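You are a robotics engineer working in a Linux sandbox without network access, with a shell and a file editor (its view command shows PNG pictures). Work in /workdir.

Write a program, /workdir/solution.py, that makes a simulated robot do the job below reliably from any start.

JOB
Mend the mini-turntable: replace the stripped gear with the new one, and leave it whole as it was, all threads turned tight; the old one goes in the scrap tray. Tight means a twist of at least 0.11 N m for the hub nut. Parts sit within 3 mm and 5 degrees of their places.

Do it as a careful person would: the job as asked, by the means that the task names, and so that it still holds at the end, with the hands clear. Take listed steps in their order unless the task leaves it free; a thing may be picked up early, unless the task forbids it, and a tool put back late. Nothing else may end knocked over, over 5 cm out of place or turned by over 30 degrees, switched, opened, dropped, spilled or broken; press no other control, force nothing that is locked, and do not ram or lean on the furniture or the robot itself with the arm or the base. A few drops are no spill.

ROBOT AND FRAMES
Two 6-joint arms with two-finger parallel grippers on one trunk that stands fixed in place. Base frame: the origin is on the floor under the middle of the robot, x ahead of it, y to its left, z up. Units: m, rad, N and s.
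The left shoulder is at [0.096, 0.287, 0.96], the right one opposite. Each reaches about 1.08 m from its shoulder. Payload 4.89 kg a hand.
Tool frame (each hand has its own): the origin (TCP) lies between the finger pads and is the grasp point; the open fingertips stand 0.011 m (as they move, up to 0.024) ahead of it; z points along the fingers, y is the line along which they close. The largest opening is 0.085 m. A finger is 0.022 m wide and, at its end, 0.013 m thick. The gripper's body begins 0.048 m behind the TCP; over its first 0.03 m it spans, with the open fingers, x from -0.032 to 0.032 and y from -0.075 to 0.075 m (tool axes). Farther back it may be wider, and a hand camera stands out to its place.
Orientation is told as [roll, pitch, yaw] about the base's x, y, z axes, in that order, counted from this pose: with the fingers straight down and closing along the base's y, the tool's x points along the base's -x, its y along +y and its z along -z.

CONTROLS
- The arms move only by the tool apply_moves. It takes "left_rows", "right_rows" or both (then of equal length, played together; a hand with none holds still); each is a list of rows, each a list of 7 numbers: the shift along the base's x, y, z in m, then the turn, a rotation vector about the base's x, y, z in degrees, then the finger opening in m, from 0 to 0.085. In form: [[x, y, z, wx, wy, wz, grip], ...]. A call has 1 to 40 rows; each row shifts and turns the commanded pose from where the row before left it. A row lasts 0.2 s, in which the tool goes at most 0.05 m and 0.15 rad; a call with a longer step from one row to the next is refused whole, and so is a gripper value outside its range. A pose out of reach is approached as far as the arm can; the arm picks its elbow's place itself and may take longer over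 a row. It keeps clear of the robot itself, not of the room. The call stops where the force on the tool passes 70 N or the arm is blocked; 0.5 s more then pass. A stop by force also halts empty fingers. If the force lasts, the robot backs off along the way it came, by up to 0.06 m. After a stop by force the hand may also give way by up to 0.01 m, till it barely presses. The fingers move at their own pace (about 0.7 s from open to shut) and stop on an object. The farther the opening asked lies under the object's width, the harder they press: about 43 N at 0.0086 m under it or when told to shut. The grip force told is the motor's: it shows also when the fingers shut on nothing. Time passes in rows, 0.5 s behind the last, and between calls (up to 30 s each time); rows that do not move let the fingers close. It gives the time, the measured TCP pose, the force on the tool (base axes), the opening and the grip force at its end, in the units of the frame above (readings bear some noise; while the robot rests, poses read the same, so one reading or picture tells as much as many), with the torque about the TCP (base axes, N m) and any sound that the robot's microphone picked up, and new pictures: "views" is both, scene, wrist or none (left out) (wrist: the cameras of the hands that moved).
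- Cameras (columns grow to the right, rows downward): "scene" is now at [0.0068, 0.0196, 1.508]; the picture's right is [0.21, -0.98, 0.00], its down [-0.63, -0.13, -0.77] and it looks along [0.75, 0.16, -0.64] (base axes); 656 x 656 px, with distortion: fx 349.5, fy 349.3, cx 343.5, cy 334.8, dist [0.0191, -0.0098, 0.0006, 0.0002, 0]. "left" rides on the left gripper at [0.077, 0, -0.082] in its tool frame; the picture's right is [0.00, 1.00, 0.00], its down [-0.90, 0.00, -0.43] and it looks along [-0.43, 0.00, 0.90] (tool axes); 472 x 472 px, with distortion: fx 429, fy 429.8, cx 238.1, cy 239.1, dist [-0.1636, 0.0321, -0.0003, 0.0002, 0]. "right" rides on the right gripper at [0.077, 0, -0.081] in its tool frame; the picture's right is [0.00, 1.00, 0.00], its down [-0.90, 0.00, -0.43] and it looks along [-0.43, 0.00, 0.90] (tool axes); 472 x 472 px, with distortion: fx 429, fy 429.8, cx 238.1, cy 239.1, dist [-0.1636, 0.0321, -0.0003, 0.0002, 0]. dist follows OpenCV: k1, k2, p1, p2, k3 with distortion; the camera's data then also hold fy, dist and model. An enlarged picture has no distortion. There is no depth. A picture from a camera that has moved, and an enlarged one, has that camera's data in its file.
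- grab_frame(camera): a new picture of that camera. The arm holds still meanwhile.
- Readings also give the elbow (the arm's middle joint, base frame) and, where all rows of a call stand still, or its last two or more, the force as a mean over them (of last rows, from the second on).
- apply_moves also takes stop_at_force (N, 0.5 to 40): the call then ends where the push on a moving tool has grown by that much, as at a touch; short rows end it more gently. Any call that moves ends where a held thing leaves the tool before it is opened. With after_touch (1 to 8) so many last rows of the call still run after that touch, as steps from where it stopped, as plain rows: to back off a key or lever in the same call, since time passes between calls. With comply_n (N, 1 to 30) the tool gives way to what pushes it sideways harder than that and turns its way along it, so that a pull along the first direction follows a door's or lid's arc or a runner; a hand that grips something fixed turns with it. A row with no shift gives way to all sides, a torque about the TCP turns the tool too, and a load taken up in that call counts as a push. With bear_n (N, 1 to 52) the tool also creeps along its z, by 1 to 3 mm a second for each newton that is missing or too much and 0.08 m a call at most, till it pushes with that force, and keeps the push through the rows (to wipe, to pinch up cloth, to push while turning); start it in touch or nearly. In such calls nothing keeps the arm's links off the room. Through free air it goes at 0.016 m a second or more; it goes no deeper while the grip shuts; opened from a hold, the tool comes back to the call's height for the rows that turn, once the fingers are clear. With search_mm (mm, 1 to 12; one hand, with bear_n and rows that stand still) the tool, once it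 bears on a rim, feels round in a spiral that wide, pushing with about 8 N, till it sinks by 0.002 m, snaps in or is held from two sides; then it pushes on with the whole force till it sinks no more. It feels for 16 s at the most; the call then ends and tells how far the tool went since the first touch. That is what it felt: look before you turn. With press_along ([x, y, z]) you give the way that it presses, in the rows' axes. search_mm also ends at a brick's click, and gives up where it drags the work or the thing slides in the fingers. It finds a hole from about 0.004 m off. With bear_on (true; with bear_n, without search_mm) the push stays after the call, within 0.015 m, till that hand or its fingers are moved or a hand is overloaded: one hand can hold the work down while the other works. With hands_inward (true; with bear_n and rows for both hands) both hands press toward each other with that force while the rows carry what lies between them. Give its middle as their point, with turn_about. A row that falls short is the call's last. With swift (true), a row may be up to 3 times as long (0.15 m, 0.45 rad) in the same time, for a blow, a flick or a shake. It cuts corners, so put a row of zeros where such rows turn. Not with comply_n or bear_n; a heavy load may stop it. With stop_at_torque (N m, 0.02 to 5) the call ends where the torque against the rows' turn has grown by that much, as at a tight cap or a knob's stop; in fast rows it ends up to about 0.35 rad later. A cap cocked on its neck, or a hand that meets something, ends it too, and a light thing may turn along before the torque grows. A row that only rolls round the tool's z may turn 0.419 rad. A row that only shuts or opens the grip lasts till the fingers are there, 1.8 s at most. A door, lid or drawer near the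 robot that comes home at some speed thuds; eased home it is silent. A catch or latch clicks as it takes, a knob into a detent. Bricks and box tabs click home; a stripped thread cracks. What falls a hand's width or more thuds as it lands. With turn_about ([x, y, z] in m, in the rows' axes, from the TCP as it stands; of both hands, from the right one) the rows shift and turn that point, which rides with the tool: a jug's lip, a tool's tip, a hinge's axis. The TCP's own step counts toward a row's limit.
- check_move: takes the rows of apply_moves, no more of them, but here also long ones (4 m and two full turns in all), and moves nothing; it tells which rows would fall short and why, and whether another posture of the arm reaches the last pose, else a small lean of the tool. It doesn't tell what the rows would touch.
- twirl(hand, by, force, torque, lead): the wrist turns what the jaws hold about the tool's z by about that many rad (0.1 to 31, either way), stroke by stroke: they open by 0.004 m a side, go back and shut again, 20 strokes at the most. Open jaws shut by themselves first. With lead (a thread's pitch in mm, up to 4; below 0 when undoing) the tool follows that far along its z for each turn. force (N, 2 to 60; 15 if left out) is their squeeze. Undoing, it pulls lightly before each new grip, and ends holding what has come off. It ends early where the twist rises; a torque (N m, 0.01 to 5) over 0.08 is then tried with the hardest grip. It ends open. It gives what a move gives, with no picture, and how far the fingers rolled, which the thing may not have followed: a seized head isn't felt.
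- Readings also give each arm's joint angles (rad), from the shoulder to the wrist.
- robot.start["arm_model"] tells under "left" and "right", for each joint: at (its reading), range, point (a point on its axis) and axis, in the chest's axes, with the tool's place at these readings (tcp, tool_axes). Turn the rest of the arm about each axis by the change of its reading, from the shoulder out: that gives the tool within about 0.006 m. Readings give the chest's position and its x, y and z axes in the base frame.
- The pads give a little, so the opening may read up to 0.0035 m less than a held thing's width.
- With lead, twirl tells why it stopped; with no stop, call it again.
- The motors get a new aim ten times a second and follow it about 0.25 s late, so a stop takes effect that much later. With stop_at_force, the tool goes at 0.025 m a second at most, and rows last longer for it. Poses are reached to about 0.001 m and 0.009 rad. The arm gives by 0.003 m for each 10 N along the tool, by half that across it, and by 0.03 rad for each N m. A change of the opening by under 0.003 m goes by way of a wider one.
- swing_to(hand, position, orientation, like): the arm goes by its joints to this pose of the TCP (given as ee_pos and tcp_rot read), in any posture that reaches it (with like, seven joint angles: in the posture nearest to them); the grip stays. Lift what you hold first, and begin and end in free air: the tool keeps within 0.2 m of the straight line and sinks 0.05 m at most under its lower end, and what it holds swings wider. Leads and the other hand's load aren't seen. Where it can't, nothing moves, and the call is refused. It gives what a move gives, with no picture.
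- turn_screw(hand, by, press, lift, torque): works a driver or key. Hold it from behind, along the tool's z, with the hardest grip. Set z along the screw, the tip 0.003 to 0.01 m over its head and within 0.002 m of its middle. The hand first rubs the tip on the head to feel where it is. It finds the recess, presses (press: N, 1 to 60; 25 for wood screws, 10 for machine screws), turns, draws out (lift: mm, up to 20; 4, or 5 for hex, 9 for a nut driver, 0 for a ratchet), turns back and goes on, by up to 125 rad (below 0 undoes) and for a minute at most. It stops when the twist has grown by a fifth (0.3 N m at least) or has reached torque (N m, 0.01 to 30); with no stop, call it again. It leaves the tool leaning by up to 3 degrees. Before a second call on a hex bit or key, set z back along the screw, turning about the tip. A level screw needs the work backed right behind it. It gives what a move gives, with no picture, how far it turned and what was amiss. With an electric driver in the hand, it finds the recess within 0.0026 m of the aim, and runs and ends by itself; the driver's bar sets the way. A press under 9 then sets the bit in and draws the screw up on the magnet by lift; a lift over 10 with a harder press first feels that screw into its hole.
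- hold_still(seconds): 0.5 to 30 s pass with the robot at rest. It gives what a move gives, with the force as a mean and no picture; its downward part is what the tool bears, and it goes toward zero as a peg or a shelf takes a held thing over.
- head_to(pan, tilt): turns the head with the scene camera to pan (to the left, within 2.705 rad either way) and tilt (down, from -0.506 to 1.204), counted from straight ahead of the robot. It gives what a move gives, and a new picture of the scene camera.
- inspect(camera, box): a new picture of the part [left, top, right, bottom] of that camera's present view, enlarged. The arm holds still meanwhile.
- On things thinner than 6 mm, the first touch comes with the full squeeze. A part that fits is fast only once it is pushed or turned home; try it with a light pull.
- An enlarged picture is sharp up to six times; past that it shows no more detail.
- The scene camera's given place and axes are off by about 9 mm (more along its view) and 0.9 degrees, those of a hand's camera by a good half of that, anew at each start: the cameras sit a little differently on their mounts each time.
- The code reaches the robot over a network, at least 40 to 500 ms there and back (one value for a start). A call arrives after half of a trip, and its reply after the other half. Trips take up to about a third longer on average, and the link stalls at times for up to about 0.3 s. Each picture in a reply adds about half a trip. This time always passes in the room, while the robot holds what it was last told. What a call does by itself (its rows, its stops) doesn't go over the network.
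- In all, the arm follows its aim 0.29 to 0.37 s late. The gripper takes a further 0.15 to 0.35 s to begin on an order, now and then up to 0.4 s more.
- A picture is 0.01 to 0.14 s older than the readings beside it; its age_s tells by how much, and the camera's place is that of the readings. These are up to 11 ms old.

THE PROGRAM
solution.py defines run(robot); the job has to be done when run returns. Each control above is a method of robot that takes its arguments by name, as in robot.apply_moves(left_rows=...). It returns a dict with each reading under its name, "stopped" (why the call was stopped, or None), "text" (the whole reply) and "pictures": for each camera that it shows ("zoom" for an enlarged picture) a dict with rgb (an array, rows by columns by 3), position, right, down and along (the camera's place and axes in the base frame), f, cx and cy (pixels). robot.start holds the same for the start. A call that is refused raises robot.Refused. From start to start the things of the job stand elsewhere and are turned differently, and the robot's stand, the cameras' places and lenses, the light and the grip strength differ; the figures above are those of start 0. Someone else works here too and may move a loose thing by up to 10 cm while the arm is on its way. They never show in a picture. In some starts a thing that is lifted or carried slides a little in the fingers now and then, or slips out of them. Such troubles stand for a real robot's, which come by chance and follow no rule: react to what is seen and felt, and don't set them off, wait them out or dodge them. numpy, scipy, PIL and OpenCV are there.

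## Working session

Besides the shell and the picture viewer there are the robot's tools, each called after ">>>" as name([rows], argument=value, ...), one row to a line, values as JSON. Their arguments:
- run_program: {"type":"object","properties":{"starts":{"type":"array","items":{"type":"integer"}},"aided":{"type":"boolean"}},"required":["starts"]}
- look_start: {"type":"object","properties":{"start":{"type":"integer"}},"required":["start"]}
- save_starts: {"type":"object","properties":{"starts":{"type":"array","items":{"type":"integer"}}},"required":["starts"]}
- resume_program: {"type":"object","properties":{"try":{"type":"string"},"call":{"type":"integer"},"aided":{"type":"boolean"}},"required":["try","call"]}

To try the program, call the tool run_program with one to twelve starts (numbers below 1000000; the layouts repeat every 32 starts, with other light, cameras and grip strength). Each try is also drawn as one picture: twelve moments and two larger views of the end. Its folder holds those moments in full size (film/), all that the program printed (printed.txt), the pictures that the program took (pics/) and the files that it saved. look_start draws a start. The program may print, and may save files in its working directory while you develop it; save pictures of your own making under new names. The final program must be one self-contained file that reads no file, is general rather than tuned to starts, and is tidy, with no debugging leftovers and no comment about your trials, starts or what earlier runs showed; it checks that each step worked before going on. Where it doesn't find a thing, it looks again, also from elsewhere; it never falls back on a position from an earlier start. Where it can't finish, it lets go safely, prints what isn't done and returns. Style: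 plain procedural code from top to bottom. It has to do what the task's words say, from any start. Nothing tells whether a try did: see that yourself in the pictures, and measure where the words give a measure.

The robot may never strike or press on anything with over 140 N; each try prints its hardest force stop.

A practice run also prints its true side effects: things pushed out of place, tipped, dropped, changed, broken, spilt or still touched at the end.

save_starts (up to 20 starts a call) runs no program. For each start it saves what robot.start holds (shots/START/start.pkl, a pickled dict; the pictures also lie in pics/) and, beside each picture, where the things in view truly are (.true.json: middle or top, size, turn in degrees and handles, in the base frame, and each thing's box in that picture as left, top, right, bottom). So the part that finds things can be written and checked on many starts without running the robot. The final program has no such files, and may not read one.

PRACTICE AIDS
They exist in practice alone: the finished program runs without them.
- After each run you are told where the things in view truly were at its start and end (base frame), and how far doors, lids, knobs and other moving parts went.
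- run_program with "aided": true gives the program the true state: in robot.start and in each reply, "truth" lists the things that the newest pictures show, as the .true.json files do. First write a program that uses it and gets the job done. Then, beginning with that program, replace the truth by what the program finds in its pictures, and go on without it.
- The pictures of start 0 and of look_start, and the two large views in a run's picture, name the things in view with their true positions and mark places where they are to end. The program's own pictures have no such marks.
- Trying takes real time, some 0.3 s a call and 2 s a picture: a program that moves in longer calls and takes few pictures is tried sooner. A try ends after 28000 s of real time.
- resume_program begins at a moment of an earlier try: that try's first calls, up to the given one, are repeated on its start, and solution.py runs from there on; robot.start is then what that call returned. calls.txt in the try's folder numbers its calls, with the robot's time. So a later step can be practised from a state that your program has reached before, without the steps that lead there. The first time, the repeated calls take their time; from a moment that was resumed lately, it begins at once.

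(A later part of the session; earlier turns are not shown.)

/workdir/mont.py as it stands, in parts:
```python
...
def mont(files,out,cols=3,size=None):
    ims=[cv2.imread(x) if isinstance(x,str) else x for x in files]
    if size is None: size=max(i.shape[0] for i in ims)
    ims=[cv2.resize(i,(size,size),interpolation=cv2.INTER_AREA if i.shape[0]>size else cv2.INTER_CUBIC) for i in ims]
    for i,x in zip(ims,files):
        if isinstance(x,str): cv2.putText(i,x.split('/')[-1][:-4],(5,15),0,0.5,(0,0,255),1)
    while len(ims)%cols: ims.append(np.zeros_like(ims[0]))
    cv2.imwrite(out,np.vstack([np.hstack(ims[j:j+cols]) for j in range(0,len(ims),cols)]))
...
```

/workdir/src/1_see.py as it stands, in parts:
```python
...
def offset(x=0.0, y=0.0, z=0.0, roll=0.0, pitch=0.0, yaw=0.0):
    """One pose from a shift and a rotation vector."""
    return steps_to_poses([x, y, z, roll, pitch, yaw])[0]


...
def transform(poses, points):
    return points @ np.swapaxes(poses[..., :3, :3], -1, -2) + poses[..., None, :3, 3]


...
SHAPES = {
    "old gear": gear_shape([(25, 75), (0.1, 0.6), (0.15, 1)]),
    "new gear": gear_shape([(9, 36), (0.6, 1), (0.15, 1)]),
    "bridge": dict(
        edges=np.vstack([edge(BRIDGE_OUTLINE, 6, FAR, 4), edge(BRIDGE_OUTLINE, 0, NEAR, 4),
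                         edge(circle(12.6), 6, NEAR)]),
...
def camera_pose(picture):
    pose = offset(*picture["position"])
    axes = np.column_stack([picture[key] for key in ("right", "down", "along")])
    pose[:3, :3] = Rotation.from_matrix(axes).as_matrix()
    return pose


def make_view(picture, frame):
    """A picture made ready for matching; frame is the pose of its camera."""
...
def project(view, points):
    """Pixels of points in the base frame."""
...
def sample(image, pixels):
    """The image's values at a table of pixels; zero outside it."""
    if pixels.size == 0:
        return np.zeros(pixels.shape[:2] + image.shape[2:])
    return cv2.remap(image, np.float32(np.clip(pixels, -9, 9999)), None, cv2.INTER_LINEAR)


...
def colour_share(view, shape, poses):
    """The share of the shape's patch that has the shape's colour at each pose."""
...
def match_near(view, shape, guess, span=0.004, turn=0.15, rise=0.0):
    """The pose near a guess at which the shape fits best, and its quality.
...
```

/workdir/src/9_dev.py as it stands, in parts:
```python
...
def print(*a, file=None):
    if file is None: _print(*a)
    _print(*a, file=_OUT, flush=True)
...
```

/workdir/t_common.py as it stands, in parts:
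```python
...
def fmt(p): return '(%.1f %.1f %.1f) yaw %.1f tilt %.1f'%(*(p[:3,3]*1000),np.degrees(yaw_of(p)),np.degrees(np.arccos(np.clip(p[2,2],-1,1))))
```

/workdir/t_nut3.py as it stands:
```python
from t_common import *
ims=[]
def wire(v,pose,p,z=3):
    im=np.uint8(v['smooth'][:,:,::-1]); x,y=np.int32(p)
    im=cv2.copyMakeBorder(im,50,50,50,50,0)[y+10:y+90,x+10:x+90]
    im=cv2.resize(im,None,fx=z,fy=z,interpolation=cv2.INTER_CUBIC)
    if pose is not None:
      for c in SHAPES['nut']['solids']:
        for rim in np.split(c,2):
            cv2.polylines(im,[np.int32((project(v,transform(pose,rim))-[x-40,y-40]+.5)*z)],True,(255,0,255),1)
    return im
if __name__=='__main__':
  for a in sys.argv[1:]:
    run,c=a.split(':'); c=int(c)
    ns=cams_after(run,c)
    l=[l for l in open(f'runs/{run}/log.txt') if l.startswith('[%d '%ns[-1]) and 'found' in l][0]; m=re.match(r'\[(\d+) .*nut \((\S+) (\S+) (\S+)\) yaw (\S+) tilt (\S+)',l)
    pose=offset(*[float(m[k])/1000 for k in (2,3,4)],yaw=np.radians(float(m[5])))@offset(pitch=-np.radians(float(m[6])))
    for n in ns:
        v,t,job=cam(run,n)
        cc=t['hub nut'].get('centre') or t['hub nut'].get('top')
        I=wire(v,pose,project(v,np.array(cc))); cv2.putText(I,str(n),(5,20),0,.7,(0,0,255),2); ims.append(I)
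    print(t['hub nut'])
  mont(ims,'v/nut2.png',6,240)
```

```bash
cd /workdir && cat src/2_arm.py; cat t_common.py; cat build.sh; cat src/9_dev.py; ls runs/034_start20010 runs/034_start20010/pics; cat runs/034_start20010/printed.txt
```

```text
# ---------------------------------------------------------------------------
# Moving the arms
# ---------------------------------------------------------------------------
# All that is known is kept in the dict "job"; new_job tells what it holds.
# A step that does not work raises RuntimeError.

HANDS = ("left", "right")
WIDE_OPEN = 0.085
TRAVEL_HEIGHT = 0.14  # of the empty hand's TCP over the board
JOINT_MARGIN = 0.17
EASY_REACH = 0.68  # from the arm's root: there the hand can lean to any side


def command(job, control, **arguments):
    """Run one of the robot's controls and keep its readings."""
    try:
        reply = getattr(job["robot"], control)(**arguments)
    except job["robot"].Refused as refusal:
        raise RuntimeError(str(refusal)) from refusal
    job["readings"].update(reply)
    return reply


def reading(job, name):
    return job["readings"][f"{job['hand']}_{name}"]


def hand_pose(job):
    """The hand's pose; with no turn, the fingers point down and the camera looks along x."""
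    pose = offset(*reading(job, "ee_pos"))
    pose[:3, :3] = Rotation.from_euler("xyz", reading(job, "tcp_rot")).as_matrix()
    return pose


def raised(pose, height):
    return offset(z=height) @ pose


def arm_root(job, hand):
    return job["chest"] @ offset(*job["arms"][hand]["point"][0])


def bearing(job, hand, pose):
    """The direction from the arm's root to a pose."""
    x, y = pose[:2, 3] - arm_root(job, hand)[:2, 3]
    return np.arctan2(y, x)


def joints_for(job, hand, goal):
    """The joint angles that put the hand at a pose, or None if it is out of reach."""
    arm = job["arms"][hand]
    points, axes, at = (np.array(arm[key]) for key in ("point", "axis", "at"))
    low, high = np.array(arm["range"]).T
    home = offset(*arm["tcp"])
    home[:3, :3] = np.array(arm["tool_axes"]).T * [-1, 1, -1]
    swing = wrapped(bearing(job, hand, goal) - bearing(job, hand, job["chest"] @ home))
    goal = np.linalg.inv(job["chest"]) @ goal
    angles = at.copy()
    angles[0] += swing * axes[0, 2]
    angles[-1] += wrapped(yaw_of(goal) - yaw_of(home) - swing) * axes[-1, 2]
    for _ in range(20):
        chain, lines = np.eye(4), []
        for point, axis, turn in zip(points, axes, angles - at):
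            lines.append([chain[:3, :3] @ point + chain[:3, 3], chain[:3, :3] @ axis])
            link = np.eye(4)
            link[:3, :3] = cv2.Rodrigues(axis * turn)[0]
            link[:3, 3] = point - link[:3, :3] @ point
            chain = chain @ link
        reached, lines = chain @ home, np.array(lines)
        miss = step_between(reached, goal)
        if np.linalg.norm(miss) < 0.0005:
            angles[-1] = wrapped(angles[-1])
            return angles if low[-1] + JOINT_MARGIN < angles[-1] < high[-1] - JOINT_MARGIN else None
        slopes = np.c_[np.cross(lines[:, 1], reached[:3, 3] - lines[:, 0]), lines[:, 1]]
        step = slopes @ np.linalg.solve(slopes.T @ slopes + 1e-4 * np.eye(6), miss)
        angles += step / max(1, 2.5 * abs(step).max())
        margin = np.minimum(JOINT_MARGIN, (high - low) / 2)
        angles[:-1] = np.clip(angles, low + margin, high - margin)[:-1]
    return None


def can_reach(job, hand, *poses):
    return all(joints_for(job, hand, pose) is not None for pose in poses)


def holding(job, name):
    return abs(reading(job, "grip_width") - GRIPS[name]["width"]) < 0.004


def way_to(job, goal, length):
    """The poses along a straight line to a pose, turning the way that the wrist can."""
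    hand, start = job["hand"], job["aim"]
    turn = wrapped(yaw_of(goal) - yaw_of(start))
    angles = joints_for(job, hand, goal)
    if angles is not None:
        uprights = np.array(job["arms"][hand]["axis"])[[0, -1], 2]
        by_joints = (angles - reading(job, "joint angles"))[[0, -1]] @ uprights
        turn = by_joints + wrapped(turn - by_joints)
    first, last = (step_between(np.eye(4), offset(yaw=-yaw_of(pose)) @ pose)[3:] for pose in (start, goal))
    shift = goal[:3, 3] - start[:3, 3]
    count = int(max(np.linalg.norm(shift) / length, np.hypot(turn, np.linalg.norm(last - first)) / 0.13)) + 1
    return [offset(*start[:3, 3] + share * shift, yaw=yaw_of(start) + share * turn)
            @ offset(0, 0, 0, *first + share * (last - first)) for share in np.arange(1, count + 1) / count]


def follow(job, way, **options):
    """Move the hand through these poses. Gives why the move was stopped, or None."""
    poses = [job["aim"], *way, way[-1]]
    steps = [step_between(one, other) for one, other in zip(poses, poses[1:])]
    rows = [np.r_[step[:3], np.degrees(step[3:]), job["grip"]].round(6).tolist() for step in steps]
    for first in range(0, len(rows), 40):
        stopped = command(job, "apply_moves", **{job["hand"] + "_rows": rows[first:first + 40]}, **options)["stopped"]
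        job["aim"] = hand_pose(job)
        if job["held"] and ("left the tool" in str(stopped) or not holding(job, job["held"])):
            job["lost at"], job["held"] = hand_pose(job) @ job["hold"], None
            raise RuntimeError("it slipped out of the fingers")
        if stopped:
            return stopped
    # A miss is part drift and part jitter of the joints, so half of it is believed.
    job["aim"] = offset(*0.5 * step_between(way[-1], hand_pose(job))[:3]) @ way[-1]
    return None


def set_grip(job, opening):
    job["grip"] = opening
    follow(job, [job["aim"]])


def go_to(job, goal, within=0.002):
    """Move through free air, and correct a miss of more than within."""
    for _ in range(3):
        stopped = follow(job, way_to(job, goal, 0.04))
        if stopped:
            raise RuntimeError(stopped)
        miss = abs(step_between(goal, hand_pose(job)))
        if miss[3:].max() > 0.012:
            job["aim"] = hand_pose(job)
        elif miss[:3].max() < within:
            return
    if miss[:3].max() > 0.003 or miss[3:].max() > 0.03:
        raise RuntimeError("the hand did not get to its place")


def feel_to(job, goal, force, length=0.005):
    """Go straight to a pose, but stop at a touch. Gives how far short of it the hand was stopped."""
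    if follow(job, way_to(job, goal, length), stop_at_force=force):
        return np.linalg.norm(step_between(goal, hand_pose(job))[:3])
    return 0.0


def legs_to(job, goal):
    """The poses on the way to a goal. The hand cannot turn at arm's length, so it turns first or is drawn in."""
    hand, start = job["hand"], job["aim"]
    if can_reach(job, hand, *way_to(job, goal, 0.04)):
        return [goal]
    turned = offset(*(start - goal)[:3, 3]) @ goal
    if can_reach(job, hand, *way_to(job, turned, 0.04)):
        return [turned, goal]
    drawn_in = []
    for pose in (start, goal):
        outward = pose[:2, 3] - arm_root(job, hand)[:2, 3]
        drawn_in.append(offset(*outward * min(0, EASY_REACH / np.linalg.norm(outward) - 1)) @ pose)
    return drawn_in + [goal]


def travel_to(job, goal):
    """Move the empty hand high over the board."""
    for leg in legs_to(job, goal):
        go_to(job, leg)


def above(tool, height):
    """A pose over another in the plane of the pads, from which the fingers pass by a part's sides."""
    up = np.array([0, 0, 1]) - tool[2, 1] * tool[:3, 1]
    return offset(*height * up / np.linalg.norm(up)) @ tool


def hover_over(job, tool):
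    """Where the hand waits and looks before it comes down to a pose."""
    back = max(0.04, (job["level"] + TRAVEL_HEIGHT - tool[2, 3] - 0.03) / tool[2, 2])
    return above(tool, 0.03) @ offset(z=back)


def back_away(job):
    """Take the open hand off a part and up to where it can travel."""
    tool = job["aim"]
    if tool[2, 3] < job["level"] + TRAVEL_HEIGHT - 0.005:
        go_to(job, above(tool, 0.03), 0.003)
        go_to(job, hover_over(job, tool))


def park(job):
    """Take the hand at work away to the front of its own arm's root."""
    travel_to(job, arm_root(job, job["hand"]) @ offset(x=0.38, z=0.17))


def take_up(job, hand):
    """Make this the hand at work."""
    job["hand"], job["grip"] = hand, WIDE_OPEN
    job["aim"] = hand_pose(job)


def use_hand(job, hand):
    if hand != job["hand"]:
        park(job)
        take_up(job, hand)
import json,time,glob,pickle,sys,os,re
for _f in ('1_see','2_arm','3_job'): exec(open('/workdir/src/%s.py'%_f).read())
from mont import mont
def cam(run,n):
    """view, truth, job of a saved dev picture"""
    pic,truth,job=pickle.load(open(f'/workdir/runs/{run}/cam_{n:03d}.pkl','rb')); tool,mount,op=np.load(f'/workdir/runs/{run}/cam_{n:03d}.npy')
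    pic['rgb']=cv2.imread(f'/workdir/runs/{run}/cam_{n:03d}.png')[:,:,::-1].copy()
    v=covered(make_view(pic,tool@mount),[transform(tool,c) for c in finger_solids(op[0,0])]); v['tool']=tool
    return v,{t['name']:t for t in truth or []},job
def cams_after(run,c,k=3):
    return [n for n in sorted(int(re.search(r'cam_(\d+)',f).group(1)) for f in glob.glob(f'/workdir/runs/{run}/cam_*.png')) if n>c][:k]
def show(v,items,z=2,text=''):
    im=np.uint8(v['smooth'][:,:,::-1]*(0.65+0.35*v['clear'][...,None])); im[...,2]+=np.uint8(30*(1-v['clear']))
    im=cv2.resize(im,None,fx=z,fy=z,interpolation=cv2.INTER_CUBIC)
    for sh,pose in items:
        for c in sh['solids']:
            cv2.polylines(im,[cv2.convexHull(np.int32((project(v,transform(pose,c))+.5)*z))],True,(255,0,255),1)
    cv2.putText(im,text,(5,25),0,0.8,(0,0,255),2)
    return im
def fmt(p): return '(%.1f %.1f %.1f) yaw %.1f tilt %.1f'%(*(p[:3,3]*1000),np.degrees(yaw_of(p)),np.degrees(np.arccos(np.clip(p[2,2],-1,1))))
#!/bin/bash
cd /workdir
if [ "$1" = final ]; then cat src/1_see.py src/2_arm.py src/3_job.py > solution.py
else cat src/1_see.py src/2_arm.py src/3_job.py src/9_dev.py $1 > solution.py; fi
python3 -m py_compile solution.py && wc -l solution.py


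# ======== development logging ========
import pickle, time, traceback
_N = [0]; _TRUTH = {}
_NAMES = {"nut": "hub nut", "platter": "mini-turntable platter", "ring": "slip ring", "bridge": "gear bridge",
          "old gear": "stripped gear", "new gear": "gear", "tray": "scrap tray", "base": "mini-turntable base"}
def _f(p): return '(%.1f %.1f %.1f) yaw %.1f tilt %.1f' % (*(p[:3, 3] * 1000), np.degrees(yaw_of(p)), np.degrees(tilt_of(p)))
def _t(name):
    t = _TRUTH.get(_NAMES.get(name))
    return '' if not t else ' TRUE %s foot %s yaw %s tilt %s' % ((t.get('centre') or t.get('top'))[:2], t.get('foot_top_z', [0])[0], t.get('yaw'), t.get('tilt'))
_print = print; _OUT = open('log.txt', 'w')
def print(*a, file=None):
    if file is None: _print(*a)
    _print(*a, file=_OUT, flush=True)
def _log(job, *a): _print('[%d %.0fs]' % (_N[0], job['readings']['clock']), *a, file=_OUT, flush=True)
_command = command
def command(job, control, **k):
    r = _command(job, control, **k); _N[0] += 1
    for t in r.get('truth') or []: _TRUTH[t['name']] = t
    sounds = [l for l in r['text'].split('\n') if 'sound' in l or 'heard' in l]
    if r.get('stopped') or sounds or control == 'twirl':
        _log(job, '   ', control, _f(hand_pose(job)), 'w %.1f' % (1000 * reading(job, 'grip_width')), r.get('fingers rolled', ''), 'TOUCH' if 'as much as was asked' in str(r.get('stopped')) else 'SPIRAL ' + str(r.get('stopped'))[30:75] if 'search_mm' in k else r.get('stopped'), sounds or '', reading(job, 'wrist_force'), 'aim', _f(job['aim'])[:21])
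    if control == 'grab_frame':
        np.save('cam_%03d.npy' % _N[0], np.array([hand_pose(job), job['cameras'][job['hand']], np.eye(4) * reading(job, 'grip_width')]))
        cv2.imwrite('cam_%03d.png' % _N[0], r['pictures'][job['hand']]['rgb'][:, :, ::-1])
        pickle.dump(({k: v for k, v in r['pictures'][job['hand']].items() if k != 'rgb'}, r.get('truth'), {k: v for k, v in job.items() if k != 'robot' and k != 'readings'}), open('cam_%03d.pkl' % _N[0], 'wb'))
    return r
def _wrap(name, before=None, after=None):
    fn = globals()[name]
    def w(*a, **k):
        if before: before(*a, **k)
        r = fn(*a, **k)
        if after: after(r, *a, **k)
        return r
    globals()[name] = w
_Q = []
def _save(job, tag):
    pickle.dump({k: v for k, v in job.items() if k not in ('robot', 'readings')}, open('state_%03d_%s.pkl' % (_N[0], tag.replace(' ', '_')), 'wb'))
_wrap('quality', after=lambda r, *a: _Q.append(round(float(r), 2)))
def _q():
    q = _Q[-5:]; _Q.clear(); return 'q%s' % q
_wrap('find_board', after=lambda r, job: _log(job, 'board', _f(r), _q()))
_wrap('calibrate', after=lambda r, job, *a: _log(job, 'calibrated', job['hand'], _f(r), np.round(job['cameras'][job['hand']][:3, 3] * 1000, 1), _q(), _t('nut')))
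_wrap('search', after=lambda r, job, names, near: [_log(job, 'search', n, _f(job['things'][n]), _q(), _t(n)) for n in names])
_wrap('confirm', after=lambda r, job, n, v: _log(job, '  confirm', n, 'True', _f(job['things'][n]), _q(), _t(n)))
_wrap('check_hold', before=lambda job, v: _log(job, '  hold was', _f(job['hold'])), after=lambda r, job, v: _log(job, '  hold', r, _f(job['hold']), _q(), '=>', _f(hand_pose(job) @ job['hold']), _t(job['held'])))
_wrap('check_axis', after=lambda r, job, v: _log(job, '  axis', _f(job['things']['base']), _q(), _t('base')))
_wrap('search_lost', before=lambda job, n: (_log(job, 'FALLEN', n, _f(job['lost at'])), _save(job, 'fallen_' + n)), after=lambda r, job, n: _log(job, 'found', n, _f(job['things'][n]), _t(n)))
_wrap('match_fallen', after=lambda r, views, shape, places, tilts: print('   any way', _f(r[0]), round(r[1], 2), _q() and '', file=_OUT))
_wrap('shut_on', after=lambda r, job, n, g: _log(job, '  shut', job['hand'], _f(hand_pose(job)), 'w %.1f' % (1000 * reading(job, 'grip_width')), reading(job, 'finger_force')))
_wrap('release', before=lambda job: _log(job, '  release', _f(hand_pose(job) @ job['hold']), reading(job, 'wrist_force')))
_wrap('carry', before=lambda job, n, d: (_log(job, 'CARRY', n, d), _save(job, n + '_' + d)))
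_wrap('undo_nut', before=lambda job: (_log(job, 'UNDO'), _save(job, 'undo')))
_wrap('screw_on', before=lambda job: (_log(job, 'TIGHTEN'), _save(job, 'tighten')))
_run = run
def run(robot):
    t = time.time()
    try: _run(robot)
    except Exception: print(traceback.format_exc())
    print('real %.0f s, cpu %.0f s, calls %d' % (time.time() - t, time.process_time(), _N[0]))
runs/034_start20010:
calls.txt
film
film.png
pics
printed.txt
solution.py

runs/034_start20010/pics:
000_left.json
000_left.png
000_right.json
000_right.png
000_scene.json
000_scene.png
001_scene.json
001_scene.png
008_left.json
008_left.png
010_left.json
010_left.png
012_left.json
012_left.png
015_left.json
015_left.png
017_left.json
017_left.png
020_left.json
020_left.png
022_left.json
022_left.png
025_left.json
025_left.png
028_left.json
028_left.png
032_left.json
032_left.png
054_left.json
054_left.png
056_left.json
056_left.png
067_left.json
067_left.png
071_left.json
071_left.png
083_left.json
083_left.png
085_left.json
085_left.png
098_left.json
098_left.png
100_left.json
100_left.png
111_left.json
111_left.png
114_left.json
114_left.png
118_left.json
118_left.png
120_left.json
120_left.png
122_left.json
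122_left.png
125_left.json
125_left.png
138_left.json
138_left.png
145_left.json
145_left.png
149_left.json
149_left.png
153_left.json
153_left.png
156_left.json
156_left.png
158_left.json
158_left.png
162_left.json
162_left.png
166_left.json
166_left.png
169_left.json
169_left.png
173_left.json
173_left.png
176_left.json
176_left.png
178_left.json
178_left.png
183_left.json
183_left.png
188_left.json
188_left.png
192_left.json
192_left.png
194_left.json
194_left.png
197_left.json
197_left.png
200_left.json
200_left.png
202_left.json
202_left.png
204_left.json
204_left.png
207_left.json
207_left.png
209_left.json
209_left.png
211_left.json
211_left.png
213_left.json
213_left.png
216_left.json
216_left.png
218_left.json
218_left.png
221_left.json
221_left.png
224_left.json
224_left.png
226_left.json
226_left.png
228_left.json
228_left.png
231_left.json
231_left.png
233_left.json
233_left.png
236_left.json
236_left.png
240_left.json
240_left.png
244_left.json
244_left.png
247_left.json
247_left.png
249_left.json
249_left.png
254_left.json
254_left.png
256_left.json
256_left.png
259_left.json
259_left.png
265_left.json
265_left.png
267_left.json
267_left.png
271_left.json
271_left.png
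277_left.json
277_left.png
279_left.json
279_left.png
281_left.json
281_left.png
283_left.json
283_left.png
285_left.json
285_left.png
287_left.json
287_left.png
289_left.json
289_left.png
291_left.json
291_left.png
295_left.json
295_left.png
297_left.json
297_left.png
299_left.json
299_left.png
301_left.json
301_left.png
303_left.json
303_left.png
305_left.json
305_left.png
308_left.json
308_left.png
310_left.json
310_left.png
312_left.json
312_left.png
314_left.json
314_left.png
316_left.json
316_left.png
318_left.json
318_left.png
old gear: the old gear is not where it was expected; trying again
old gear: the old gear is not where it was expected; trying again
Stopped: the old gear is lost.
Not done: laying the stripped gear in the scrap tray; putting the turntable together with the new gear; tightening the hub nut; a last look at the scrap tray
```

```bash
cd /workdir && cat runs/034_start20010/calls.txt | sed -n 95,150p | cut -c1-200; cat runs/034_start20010/pics/138_left.json; cat mont.py; cat > t_over.py <<'E'
from t_common import *
d='runs/034_start20010/pics/'
ims=[]
for n in (100,111,114,118,120,122,125,138,145):
    im=cv2.imread(d+'%03d_left.png'%n); im=cv2.resize(im,None,fx=1.3,fy=1.3,interpolation=cv2.INTER_CUBIC)
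    cv2.putText(im,str(n),(5,25),0,0.8,(0,0,255),2); ims.append(im)
cv2.imwrite('m_a.png',np.vstack([np.hstack(ims[i:i+3]) for i in (0,3,6)]))
E
python3 t_over.py
```

```text
95 409.3 s apply_moves
96 409.5 s grab_frame
97 411.6 s apply_moves
98 413.4 s apply_moves
99 417.7 s apply_moves
100 417.9 s grab_frame
101 421.4 s apply_moves
102 421.6 s grab_frame
103 427.1 s apply_moves
104 427.3 s grab_frame
105 458.9 s apply_moves
106 459.1 s grab_frame
107 461.2 s apply_moves
108 463.6 s apply_moves
109 465.4 s apply_moves
110 467.7 s apply_moves
111 470.4 s apply_moves
112 479.7 s apply_moves
113 486.4 s apply_moves
114 489.8 s apply_moves
115 491.4 s apply_moves
116 492.7 s apply_moves
117 494.3 s apply_moves
118 494.5 s grab_frame
119 496.6 s apply_moves
120 498.4 s apply_moves
121 501.2 s apply_moves
122 507.0 s apply_moves
123 509.8 s apply_moves
124 511.0 s apply_moves
125 511.2 s grab_frame
126 514.8 s apply_moves
127 516.1 s apply_moves
128 516.3 s grab_frame
129 519.4 s apply_moves
130 524.8 s apply_moves
131 527.5 s apply_moves
132 527.7 s grab_frame
133 559.1 s apply_moves
134 559.3 s grab_frame
135 562.8 s apply_moves
136 563.0 s grab_frame
137 565.6 s apply_moves
138 570.8 s apply_moves
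139 573.2 s apply_moves
140 573.5 s grab_frame
141 603.3 s apply_moves
142 605.3 s apply_moves
143 605.5 s grab_frame
144 609.1 s apply_moves
145 610.4 s apply_moves
146 610.6 s grab_frame
147 613.6 s apply_moves
148 618.8 s apply_moves
149 621.2 s apply_moves
150 621.4 s grab_frame
{"position": [0.9358, -0.0187, 1.0178], "right": [-0.7036, -0.7105, -0.0003], "down": [-0.6764, 0.6699, -0.3063], "along": [0.2179, -0.2152, -0.9519], "f": 429.0, "cx": 238.1, "cy": 239.1, "fy": 429.8, "dist": [-0.1636, 0.0321, -0.0003, 0.0002, 0], "model": "radial", "age_s": 0.033}import cv2,sys,numpy as np
def mont(files,out,cols=3,size=None):
    ims=[cv2.imread(x) if isinstance(x,str) else x for x in files]
    if size is None: size=max(i.shape[0] for i in ims)
    ims=[cv2.resize(i,(size,size),interpolation=cv2.INTER_AREA if i.shape[0]>size else cv2.INTER_CUBIC) for i in ims]
    for i,x in zip(ims,files):
        if isinstance(x,str): cv2.putText(i,x.split('/')[-1][:-4],(5,15),0,0.5,(0,0,255),1)
    while len(ims)%cols: ims.append(np.zeros_like(ims[0]))
    cv2.imwrite(out,np.vstack([np.hstack(ims[j:j+cols]) for j in range(0,len(ims),cols)]))
if __name__=='__main__':
    mont(sys.argv[4:],sys.argv[1],int(sys.argv[2]),int(sys.argv[3]))
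```

View /workdir/m_a.png

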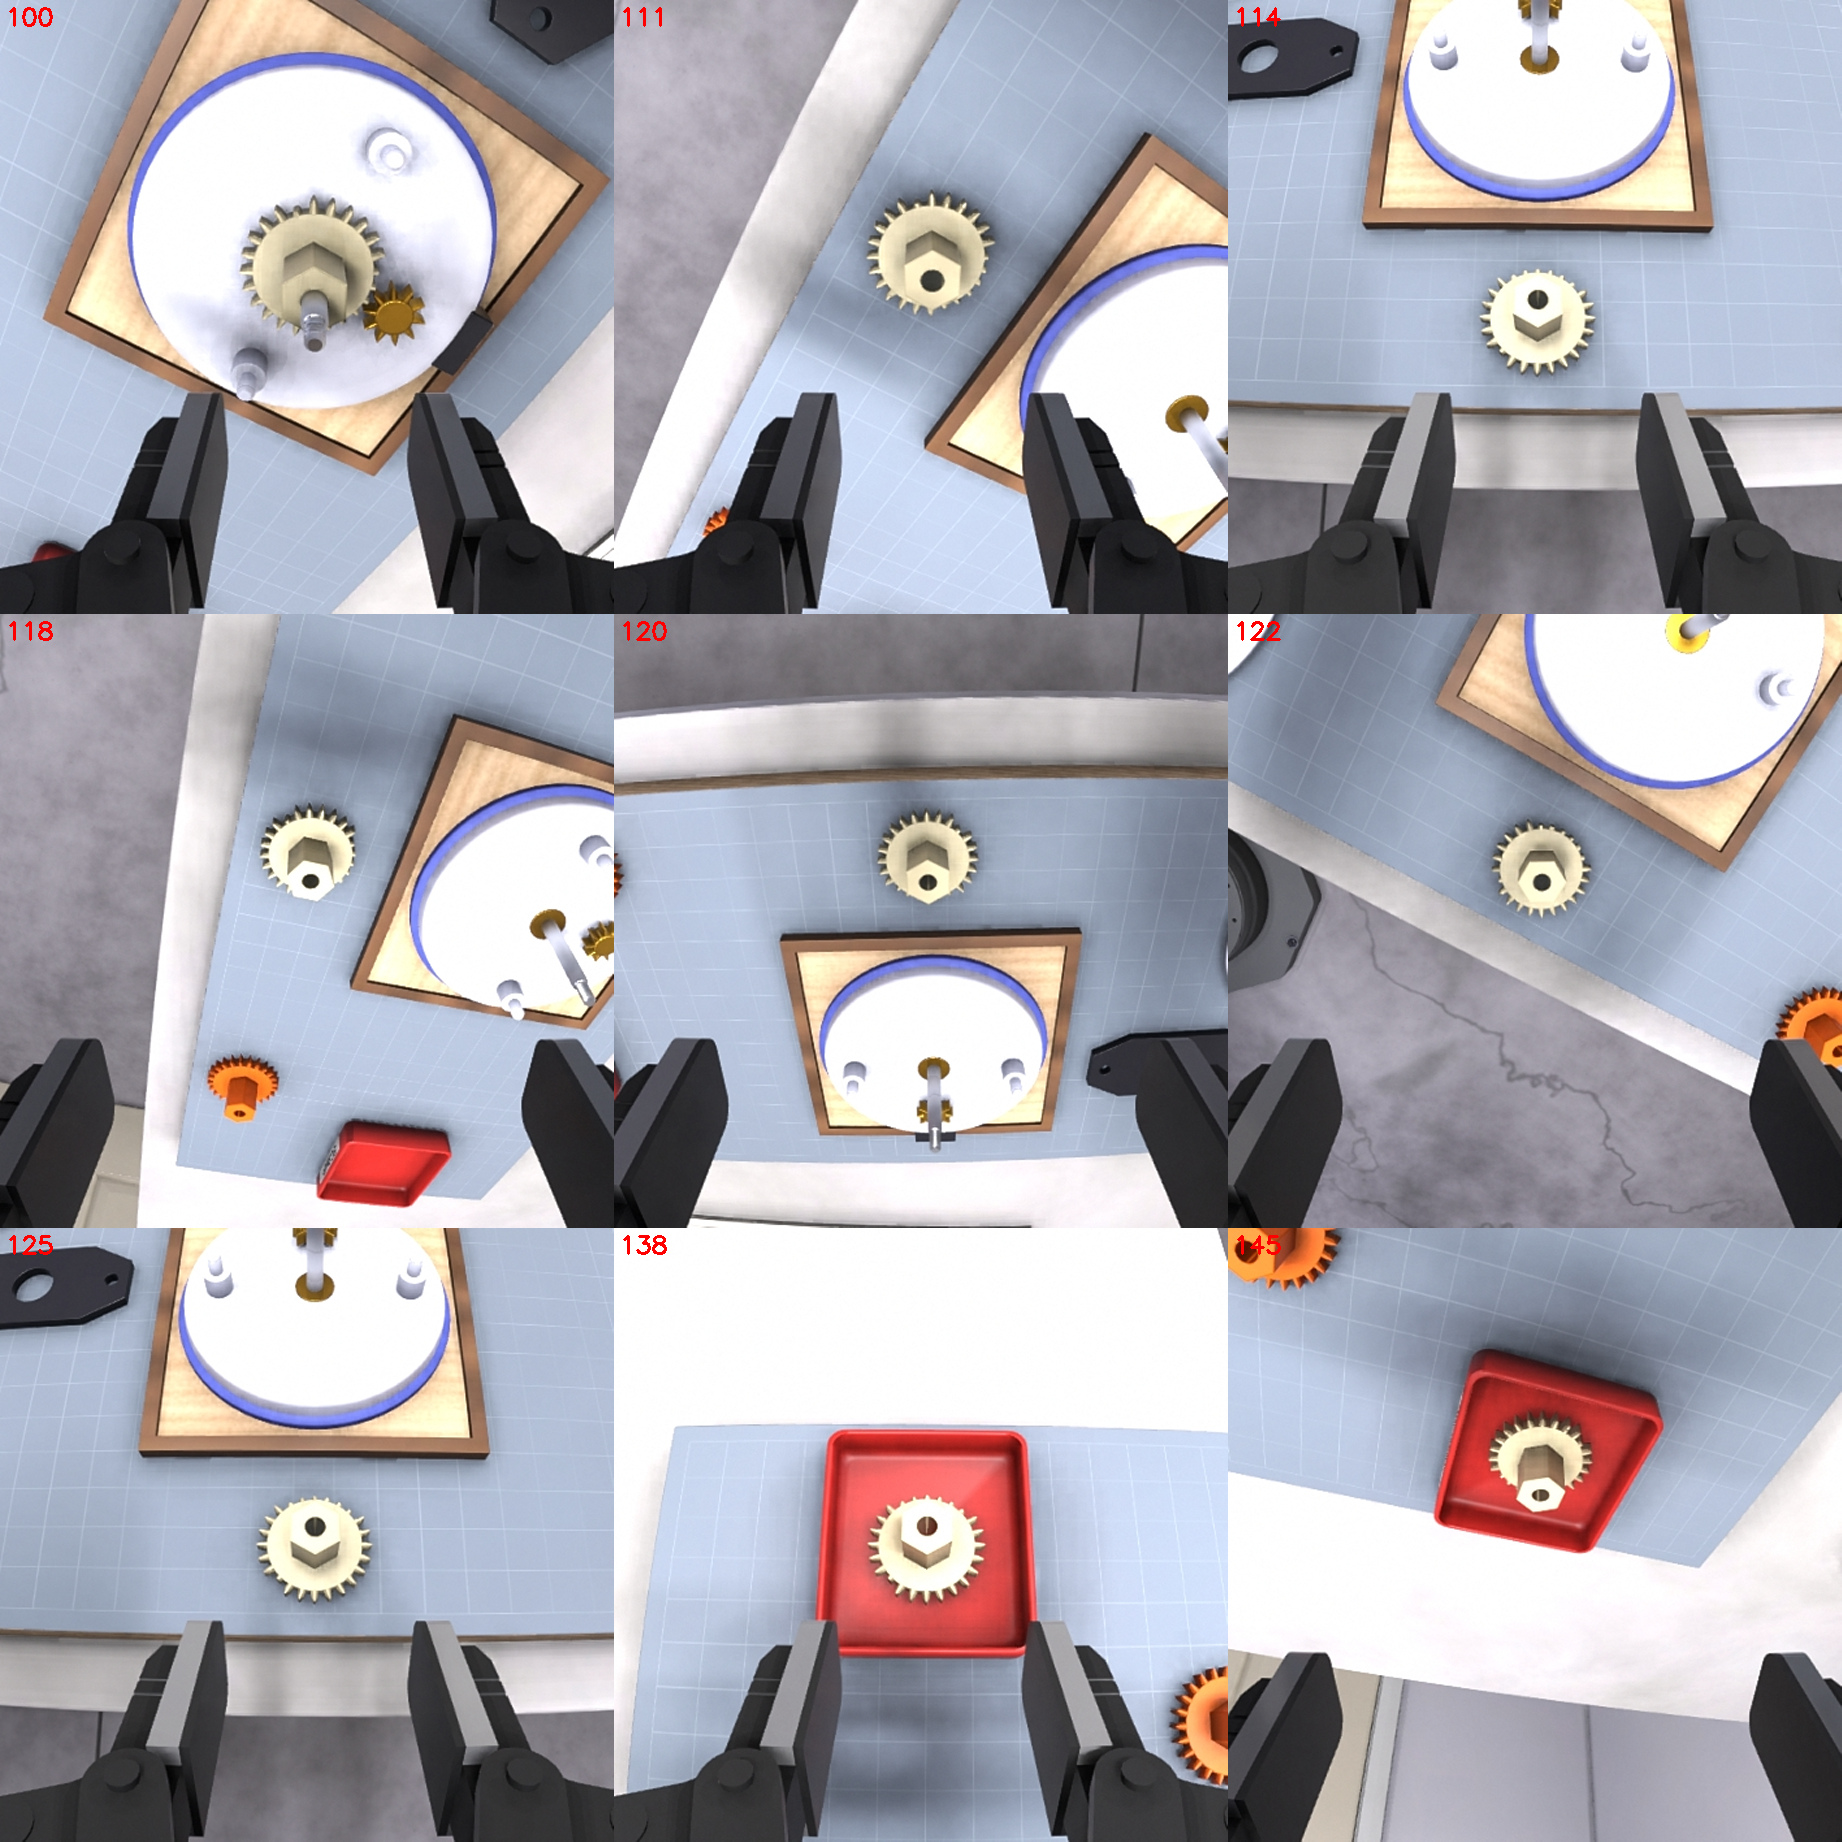

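```bash
cd /workdir && cat > t_over.py <<'E'
from t_common import *
d='runs/034_start20010/pics/'
def load(n):
    pic=json.load(open(d+'%03d_left.json'%n)); pic['rgb']=cv2.imread(d+'%03d_left.png'%n)[:,:,::-1].copy()
    return make_view(pic,camera_pose(pic))
def ray(v,px,z):
    K=np.array([[v['focal'][0],0,v['centre'][0]],[0,v['focal'][1],v['centre'][1]],[0,0,1]])
    x,y=cv2.undistortPoints(np.float32([[px]]),K,np.array(v['dist'],float))[0,0]
    r=v['frame'][:3,:3]@[x,y,1]; o=v['frame'][:3,3]
    return o+r*(z-o[2])/r[2]
if __name__=='__main__':
  sh=SHAPES['old gear']; anyc=dict(sh,colour=[(-180,180),(0,1),(0,1)])
  for n,px,z in ((100,(313,268),.798),(111,(318,255),.773),(114,(310,322),.773),(118,(308,238),.773),(120,(314,245),.773),(122,(313,256),.773),(125,(315,321),.773),(138,(313,320),.777),(145,(313,228),.777)):
    v=load(n); p=ray(v,np.array(px)/1.3,z); g=offset(p[0],p[1],z-.008)
    pose,q=match_near(v,anyc,g,0.008,np.pi/6,0.005)
    pix=project(v,transform(pose[None],sh['patch']))
    hsv=sample(v['hsv'],pix)[0]; rgb=sample(v['smooth'],pix)[0]
    print(n,fmt(pose),'edges %.2f'%q,'share %.2f'%colour_share(v,sh,pose[None])[0],'hsv',np.median(hsv,axis=0).round(2),'sat',hsv[:,1].round(2),'rgb',np.median(rgb,axis=0).round())
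E
python3 t_over.py
```

```text
100 (792.7 124.5 797.6) yaw 15.2 tilt 0.0 edges 0.49 share 0.88 hsv [43.34  0.2   0.8 ] sat [0.23 0.22 0.21 0.2  0.2  0.2  0.22 0.06] rgb [204. 193. 160.]
111 (701.0 32.0 773.0) yaw 15.0 tilt 0.0 edges 0.63 share 1.00 hsv [43.96  0.21  0.92] sat [0.21 0.21 0.2  0.2  0.19 0.19 0.22 0.22] rgb [234. 221. 186.]
114 (703.2 27.0 772.6) yaw 15.0 tilt 0.0 edges 0.56 share 0.38 hsv [59.85  0.08  1.  ] sat [0.02 0.07 0.06 0.07 0.08 0.14 0.13 0.12] rgb [255. 255. 235.]
118 (700.1 33.7 773.1) yaw 14.8 tilt 0.0 edges 0.61 share 0.50 hsv [59.36  0.1   1.  ] sat [0.2  0.16 0.11 0.14 0.08 0.07 0.01 0.01] rgb [255. 254. 230.]
120 (700.0 27.7 772.6) yaw 14.9 tilt 0.0 edges 0.66 share 1.00 hsv [44.75  0.2   0.91] sat [0.19 0.2  0.19 0.2  0.2  0.2  0.2  0.21] rgb [232. 222. 187.]
122 (705.7 31.7 772.2) yaw 14.9 tilt 0.0 edges 0.59 share 1.00 hsv [43.91  0.19  0.92] sat [0.19 0.2  0.19 0.19 0.19 0.17 0.19 0.19] rgb [234. 223. 190.]
125 (703.2 27.1 772.9) yaw 15.0 tilt 0.0 edges 0.57 share 0.67 hsv [59.43  0.11  1.  ] sat [0.04 0.1  0.09 0.11 0.12 0.16 0.17 0.14] rgb [255. 254. 226.]
138 (986.5 -70.5 777.6) yaw -15.2 tilt 0.0 edges 0.60 share 0.25 hsv [5.84e+01 3.00e-02 1.00e+00] sat [0.25 0.17 0.06 0.02 0.01 0.04 0.01 0.  ] rgb [255. 255. 248.]
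145 (983.9 -67.2 775.9) yaw -15.3 tilt 0.0 edges 0.72 share 0.88 hsv [50.65  0.2   1.  ] sat [0.42 0.25 0.23 0.21 0.17 0.14 0.19 0.03] rgb [255. 246. 204.]
```

```bash
cd /workdir && nproc && ls runs | sed 's/_start.*//' | sort | uniq -c | tr '\n' ';'; echo; for r in $(ls runs); do n=$(ls runs/$r/cam_*.png 2>/dev/null | wc -l); [ $n -gt 0 ] && echo -n "$r:$n "; done; echo; ls shots | tr '\n' ' '; cat stat_q.py; cat t_col.py; cat t_fall2.py
```

```text
2
      1 002;      1 004;      1 005;      1 006;      1 007;      1 008;      1 009;      1 010;      1 011;      1 012;      1 013;      1 014;      1 015;      1 016;      1 017;      4 018;      2 019;     12 020;      3 021;     12 022;      6 023;      8 024;     12 025;     12 026;     12 027;     12 028;      4 029;      1 030;      4 031;      8 032;      8 033;     12 034;
020_start10:47 020_start11:52 020_start16:60 020_start18:54 020_start2:46 020_start21:55 020_start24:71 020_start3:158 020_start5:12 020_start6:44 020_start7:31 020_start8:51 021_start1:13 021_start11:13 021_start16:14 022_start11:46 022_start12:139 022_start16:52 022_start17:182 022_start22:54 022_start25:174 022_start28:58 022_start3:61 022_start5:54 022_start6:57 022_start7:111 022_start9:57 023_start12:84 023_start13:32 023_start17:57 023_start20:57 023_start29:57 023_start4:14 024_start12:77 024_start13:45 024_start17:101 024_start20:32 024_start29:32 024_start3:44 024_start4:51 024_start7:72 025_start0:42 025_start1:59 025_start10:49 025_start14:65 025_start15:55 025_start19:54 025_start21:68 025_start23:56 025_start27:57 025_start30:50 025_start4:50 025_start9:64 029_start1043:48 029_start1048:54 029_start1055:43 029_start5016:48 031_start0:50 031_start12:50 031_start13:56 031_start4:48 032_start1:43 032_start16:50 032_start19:54 032_start2:43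 032_start22:43 032_start31:41 032_start5:41 032_start6:41 033_start0:42 033_start16:41 033_start17:40 033_start19:51 033_start20:42 033_start29:42 033_start4:40 033_start7:46 
0 1 10 11 12 13 14 15 16 17 18 19 2 20 21 22 23 24 25 26 27 28 29 3 30 31 4 5 6 7 8 9 import glob,re,sys,collections
Q=collections.defaultdict(list)
for pat in sys.argv[1:]:
  for f in glob.glob(f'runs/{pat}/log.txt'):
    for l in open(f):
        m=re.search(r'confirm (.*) True \(\S+ \S+ (\S+)\).*?q\[([^\]]+)\]',l)
        if m:
            z=float(m[2]); k='spindle' if z>780 else 'tray' if z>767.5 else 'board'
            Q[m[1],k].append(float(m[3].split(',')[-1]))
for k in sorted(Q): v=sorted(Q[k]); print(k,len(v),v[:8],'median',v[len(v)//2])
from t_common import *
for run in sorted(glob.glob('runs/022_*'))+sorted(glob.glob('runs/020_*'))[:4]:
    run=run[5:]; out=[]
    log=open(f'runs/{run}/log.txt').read()
    for name in ('old gear','new gear','nut'):
        m=re.search(r'\[(\d+) \d+s\]\s+confirm %s True'%name,log)
        if not m: continue
        v,_,job=cam(run,int(m.group(1))); pose=job['things'][name]
        pts=np.vstack([c*[.6,.6,1] for c in SHAPES[name]['solids']]); 
        hsv=sample(v['hsv'],project(v,transform(pose,pts))[None])[0]
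        out.append('%s h%d-%d s%.2f-%.2f'%(name[:3],*np.percentile(hsv[:,0],[15,85]),*np.percentile(hsv[:,1],[15,85])))
        if name=='old gear':
            for nm,pp in (('wood',patch(rectangle(66,66),4)),('rim',patch(rectangle(80,80),8))):
                hsv=sample(v['hsv'],project(v,transform(job['things']['frame'],pp))[None])[0]; hsv=hsv[hsv[:,1]>0.12]
                if len(hsv): out.append('%s h%d s%.2f'%(nm,*np.median(hsv[:,:2],axis=0)))
    print(run[4:],' | '.join(out))
from t_common import *
from t_nut3 import wire
NAMES = {"nut": "hub nut", "platter": "mini-turntable platter", "ring": "slip ring", "bridge": "gear bridge","old gear": "stripped gear", "new gear": "gear"}
want=sys.argv[1]; ims=[]; _mf=match_fallen; L=[]
def match_fallen(*a,**k):
    r=_mf(*a,**k); L.append(round(float(r[1]),2)); return r
for pat in sys.argv[2:]:
  for f in sorted(glob.glob(f'runs/{pat}/log.txt')):
    run=f.split('/')[1]; cnt=0
    for l in open(f):
        m=re.match(r'\[(\d+) .*FALLEN (nut|old gear|new gear|ring|bridge|platter) ',l)
        if not m or want not in m[2] and want!='all': continue
        cnt+=1
        if cnt>int(os.environ.get('MAX',99)): break
        ns=cams_after(run,int(m[1])); vs=[cam(run,n) for n in ns]
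        if len(vs)<3: continue
        job=vs[0][2]; views=[v[0] for v in vs]; t={}
        for v in vs: t=v[1].get(NAMES[m[2]],t)
        centre=offset(*job['lost at'][:2,3],job['level']+0.035); L.clear(); t0=time.time()
        job.setdefault('colours',{})
        p=match_lost(job,views,m[2],centre)
        if p is None: print(run,m[1],m[2],'NONE',L,t.get('centre'),t.get('tilt')); continue
        mid=(p@offset(z=t['size'][2]/2))[:3,3] if t else np.zeros(3)
        print(run,m[1],m[2],'tilt %.0f true %s'%(np.degrees(tilt_of(p)),t.get('tilt')),'miss',np.round(1000*(mid-t.get('centre',0)),0),L,'%.0fs'%(time.time()-t0),flush=True)
        if m[2]=='nut' and t.get('tilt',0)>5:
            for v,n in zip(views,ns):
                I=wire(v,p,project(v,mid)); cv2.putText(I,str(n),(5,20),0,.7,(0,0,255),2); ims.append(I)
if ims: mont(ims,'v/nut2.png',9,170)
```

```bash
cd /workdir && cat > t_expo.py <<'E'
import glob,cv2,numpy as np,re,os
out={}
for r in sorted(glob.glob('runs/*')):
    st=int(r.split('start')[1].split('_')[0])
    fs=[f for f in sorted(glob.glob(r+'/pics/0*_left.png')+glob.glob(r+'/pics/0*_right.png')) if '000_' not in f][:7]
    if len(fs)<7 or st in out: continue
    px=[]
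    for f in fs:
        im=cv2.imread(f)[:,:,::-1]; im=cv2.GaussianBlur(im,(0,0),1.5)[::4,::4]
        hsv=cv2.cvtColor(np.float32(im)/255,cv2.COLOR_RGB2HSV)
        m=(hsv[...,0]>180)&(hsv[...,0]<235)&(hsv[...,1]>0.08)&(hsv[...,1]<0.4)&(hsv[...,2]>0.25)
        px.append(im[m])
    px=np.vstack(px)
    out[st]=(np.median(px,axis=0),np.percentile(px[:,1],95),len(px),r)
for st,(m,hi,n,r) in sorted(out.items(),key=lambda kv:kv[1][0][1]):
    print(st,m,hi,n,'R/G %.2f B/G %.2f'%(m[0]/m[1],m[2]/m[1]),r)
E
python3 t_expo.py
```

```text
numpy/_core/fromnumeric.py:3860: RuntimeWarning: Mean of empty slice.
  return _methods._mean(a, axis=axis, dtype=dtype,
numpy/_core/_methods.py:136: RuntimeWarning: invalid value encountered in divide
  ret = um.true_divide(
Traceback (most recent call last):
  File "/workdir/t_expo.py", line 14, in <module>
    out[st]=(np.median(px,axis=0),np.percentile(px[:,1],95),len(px),r)
                                  ~~~~~~~~~~~~~^^^^^^^^^^^^
IndexError: index 0 is out of bounds for axis 0 with size 0
```

```bash
cd /workdir && cat > t_expo.py <<'E'
import glob,cv2,numpy as np,re,os
out={}
for r in sorted(glob.glob('runs/*')):
    st=int(r.split('start')[1].split('_')[0])
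    fs=[f for f in sorted(glob.glob(r+'/pics/0*_left.png')+glob.glob(r+'/pics/0*_right.png')) if '000_' not in f][:7]
    if len(fs)<7 or st in out: continue
    px=np.vstack([cv2.GaussianBlur(cv2.imread(f)[:,:,::-1],(0,0),1.5)[200:280:2,200:280:2].reshape(-1,3) for f in fs])
    al=np.vstack([cv2.imread(f)[::4,::4,::-1].reshape(-1,3) for f in fs])
    out[st]=(np.median(al,axis=0),np.mean(al.min(axis=1)>250),r,fs[0])
rows=sorted(out.items(),key=lambda kv:kv[1][0][1])
for st,(m,c,r,f) in rows: print(st,st%32,m,'clipped %.2f'%c,r)
from mont import mont
ims=[]
for st,(m,c,r,f) in rows:
    im=cv2.resize(cv2.imread(f),(160,160),interpolation=cv2.INTER_AREA); cv2.putText(im,str(st),(3,14),0,.5,(0,0,255),1); ims.append(im)
mont(ims,'m_a.png',10,160)
E
python3 t_expo.py | (head -8; echo ...; tail -12)
```

```text
1053 29 [117. 121. 128.] clipped 0.00 runs/028_start1053
1046 22 [124. 122. 125.] clipped 0.00 runs/027_start1046
1039 15 [117. 126. 137.] clipped 0.00 runs/027_start1039
20003 3 [122. 126. 126.] clipped 0.00 runs/034_start20003
2 2 [135. 127. 135.] clipped 0.00 runs/032_start2
1040 16 [142. 128. 122.] clipped 0.00 runs/027_start1040
1052 28 [125. 128. 134.] clipped 0.00 runs/028_start1052
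1038 14 [127. 129. 131.] clipped 0.00 runs/027_start1038
...
```

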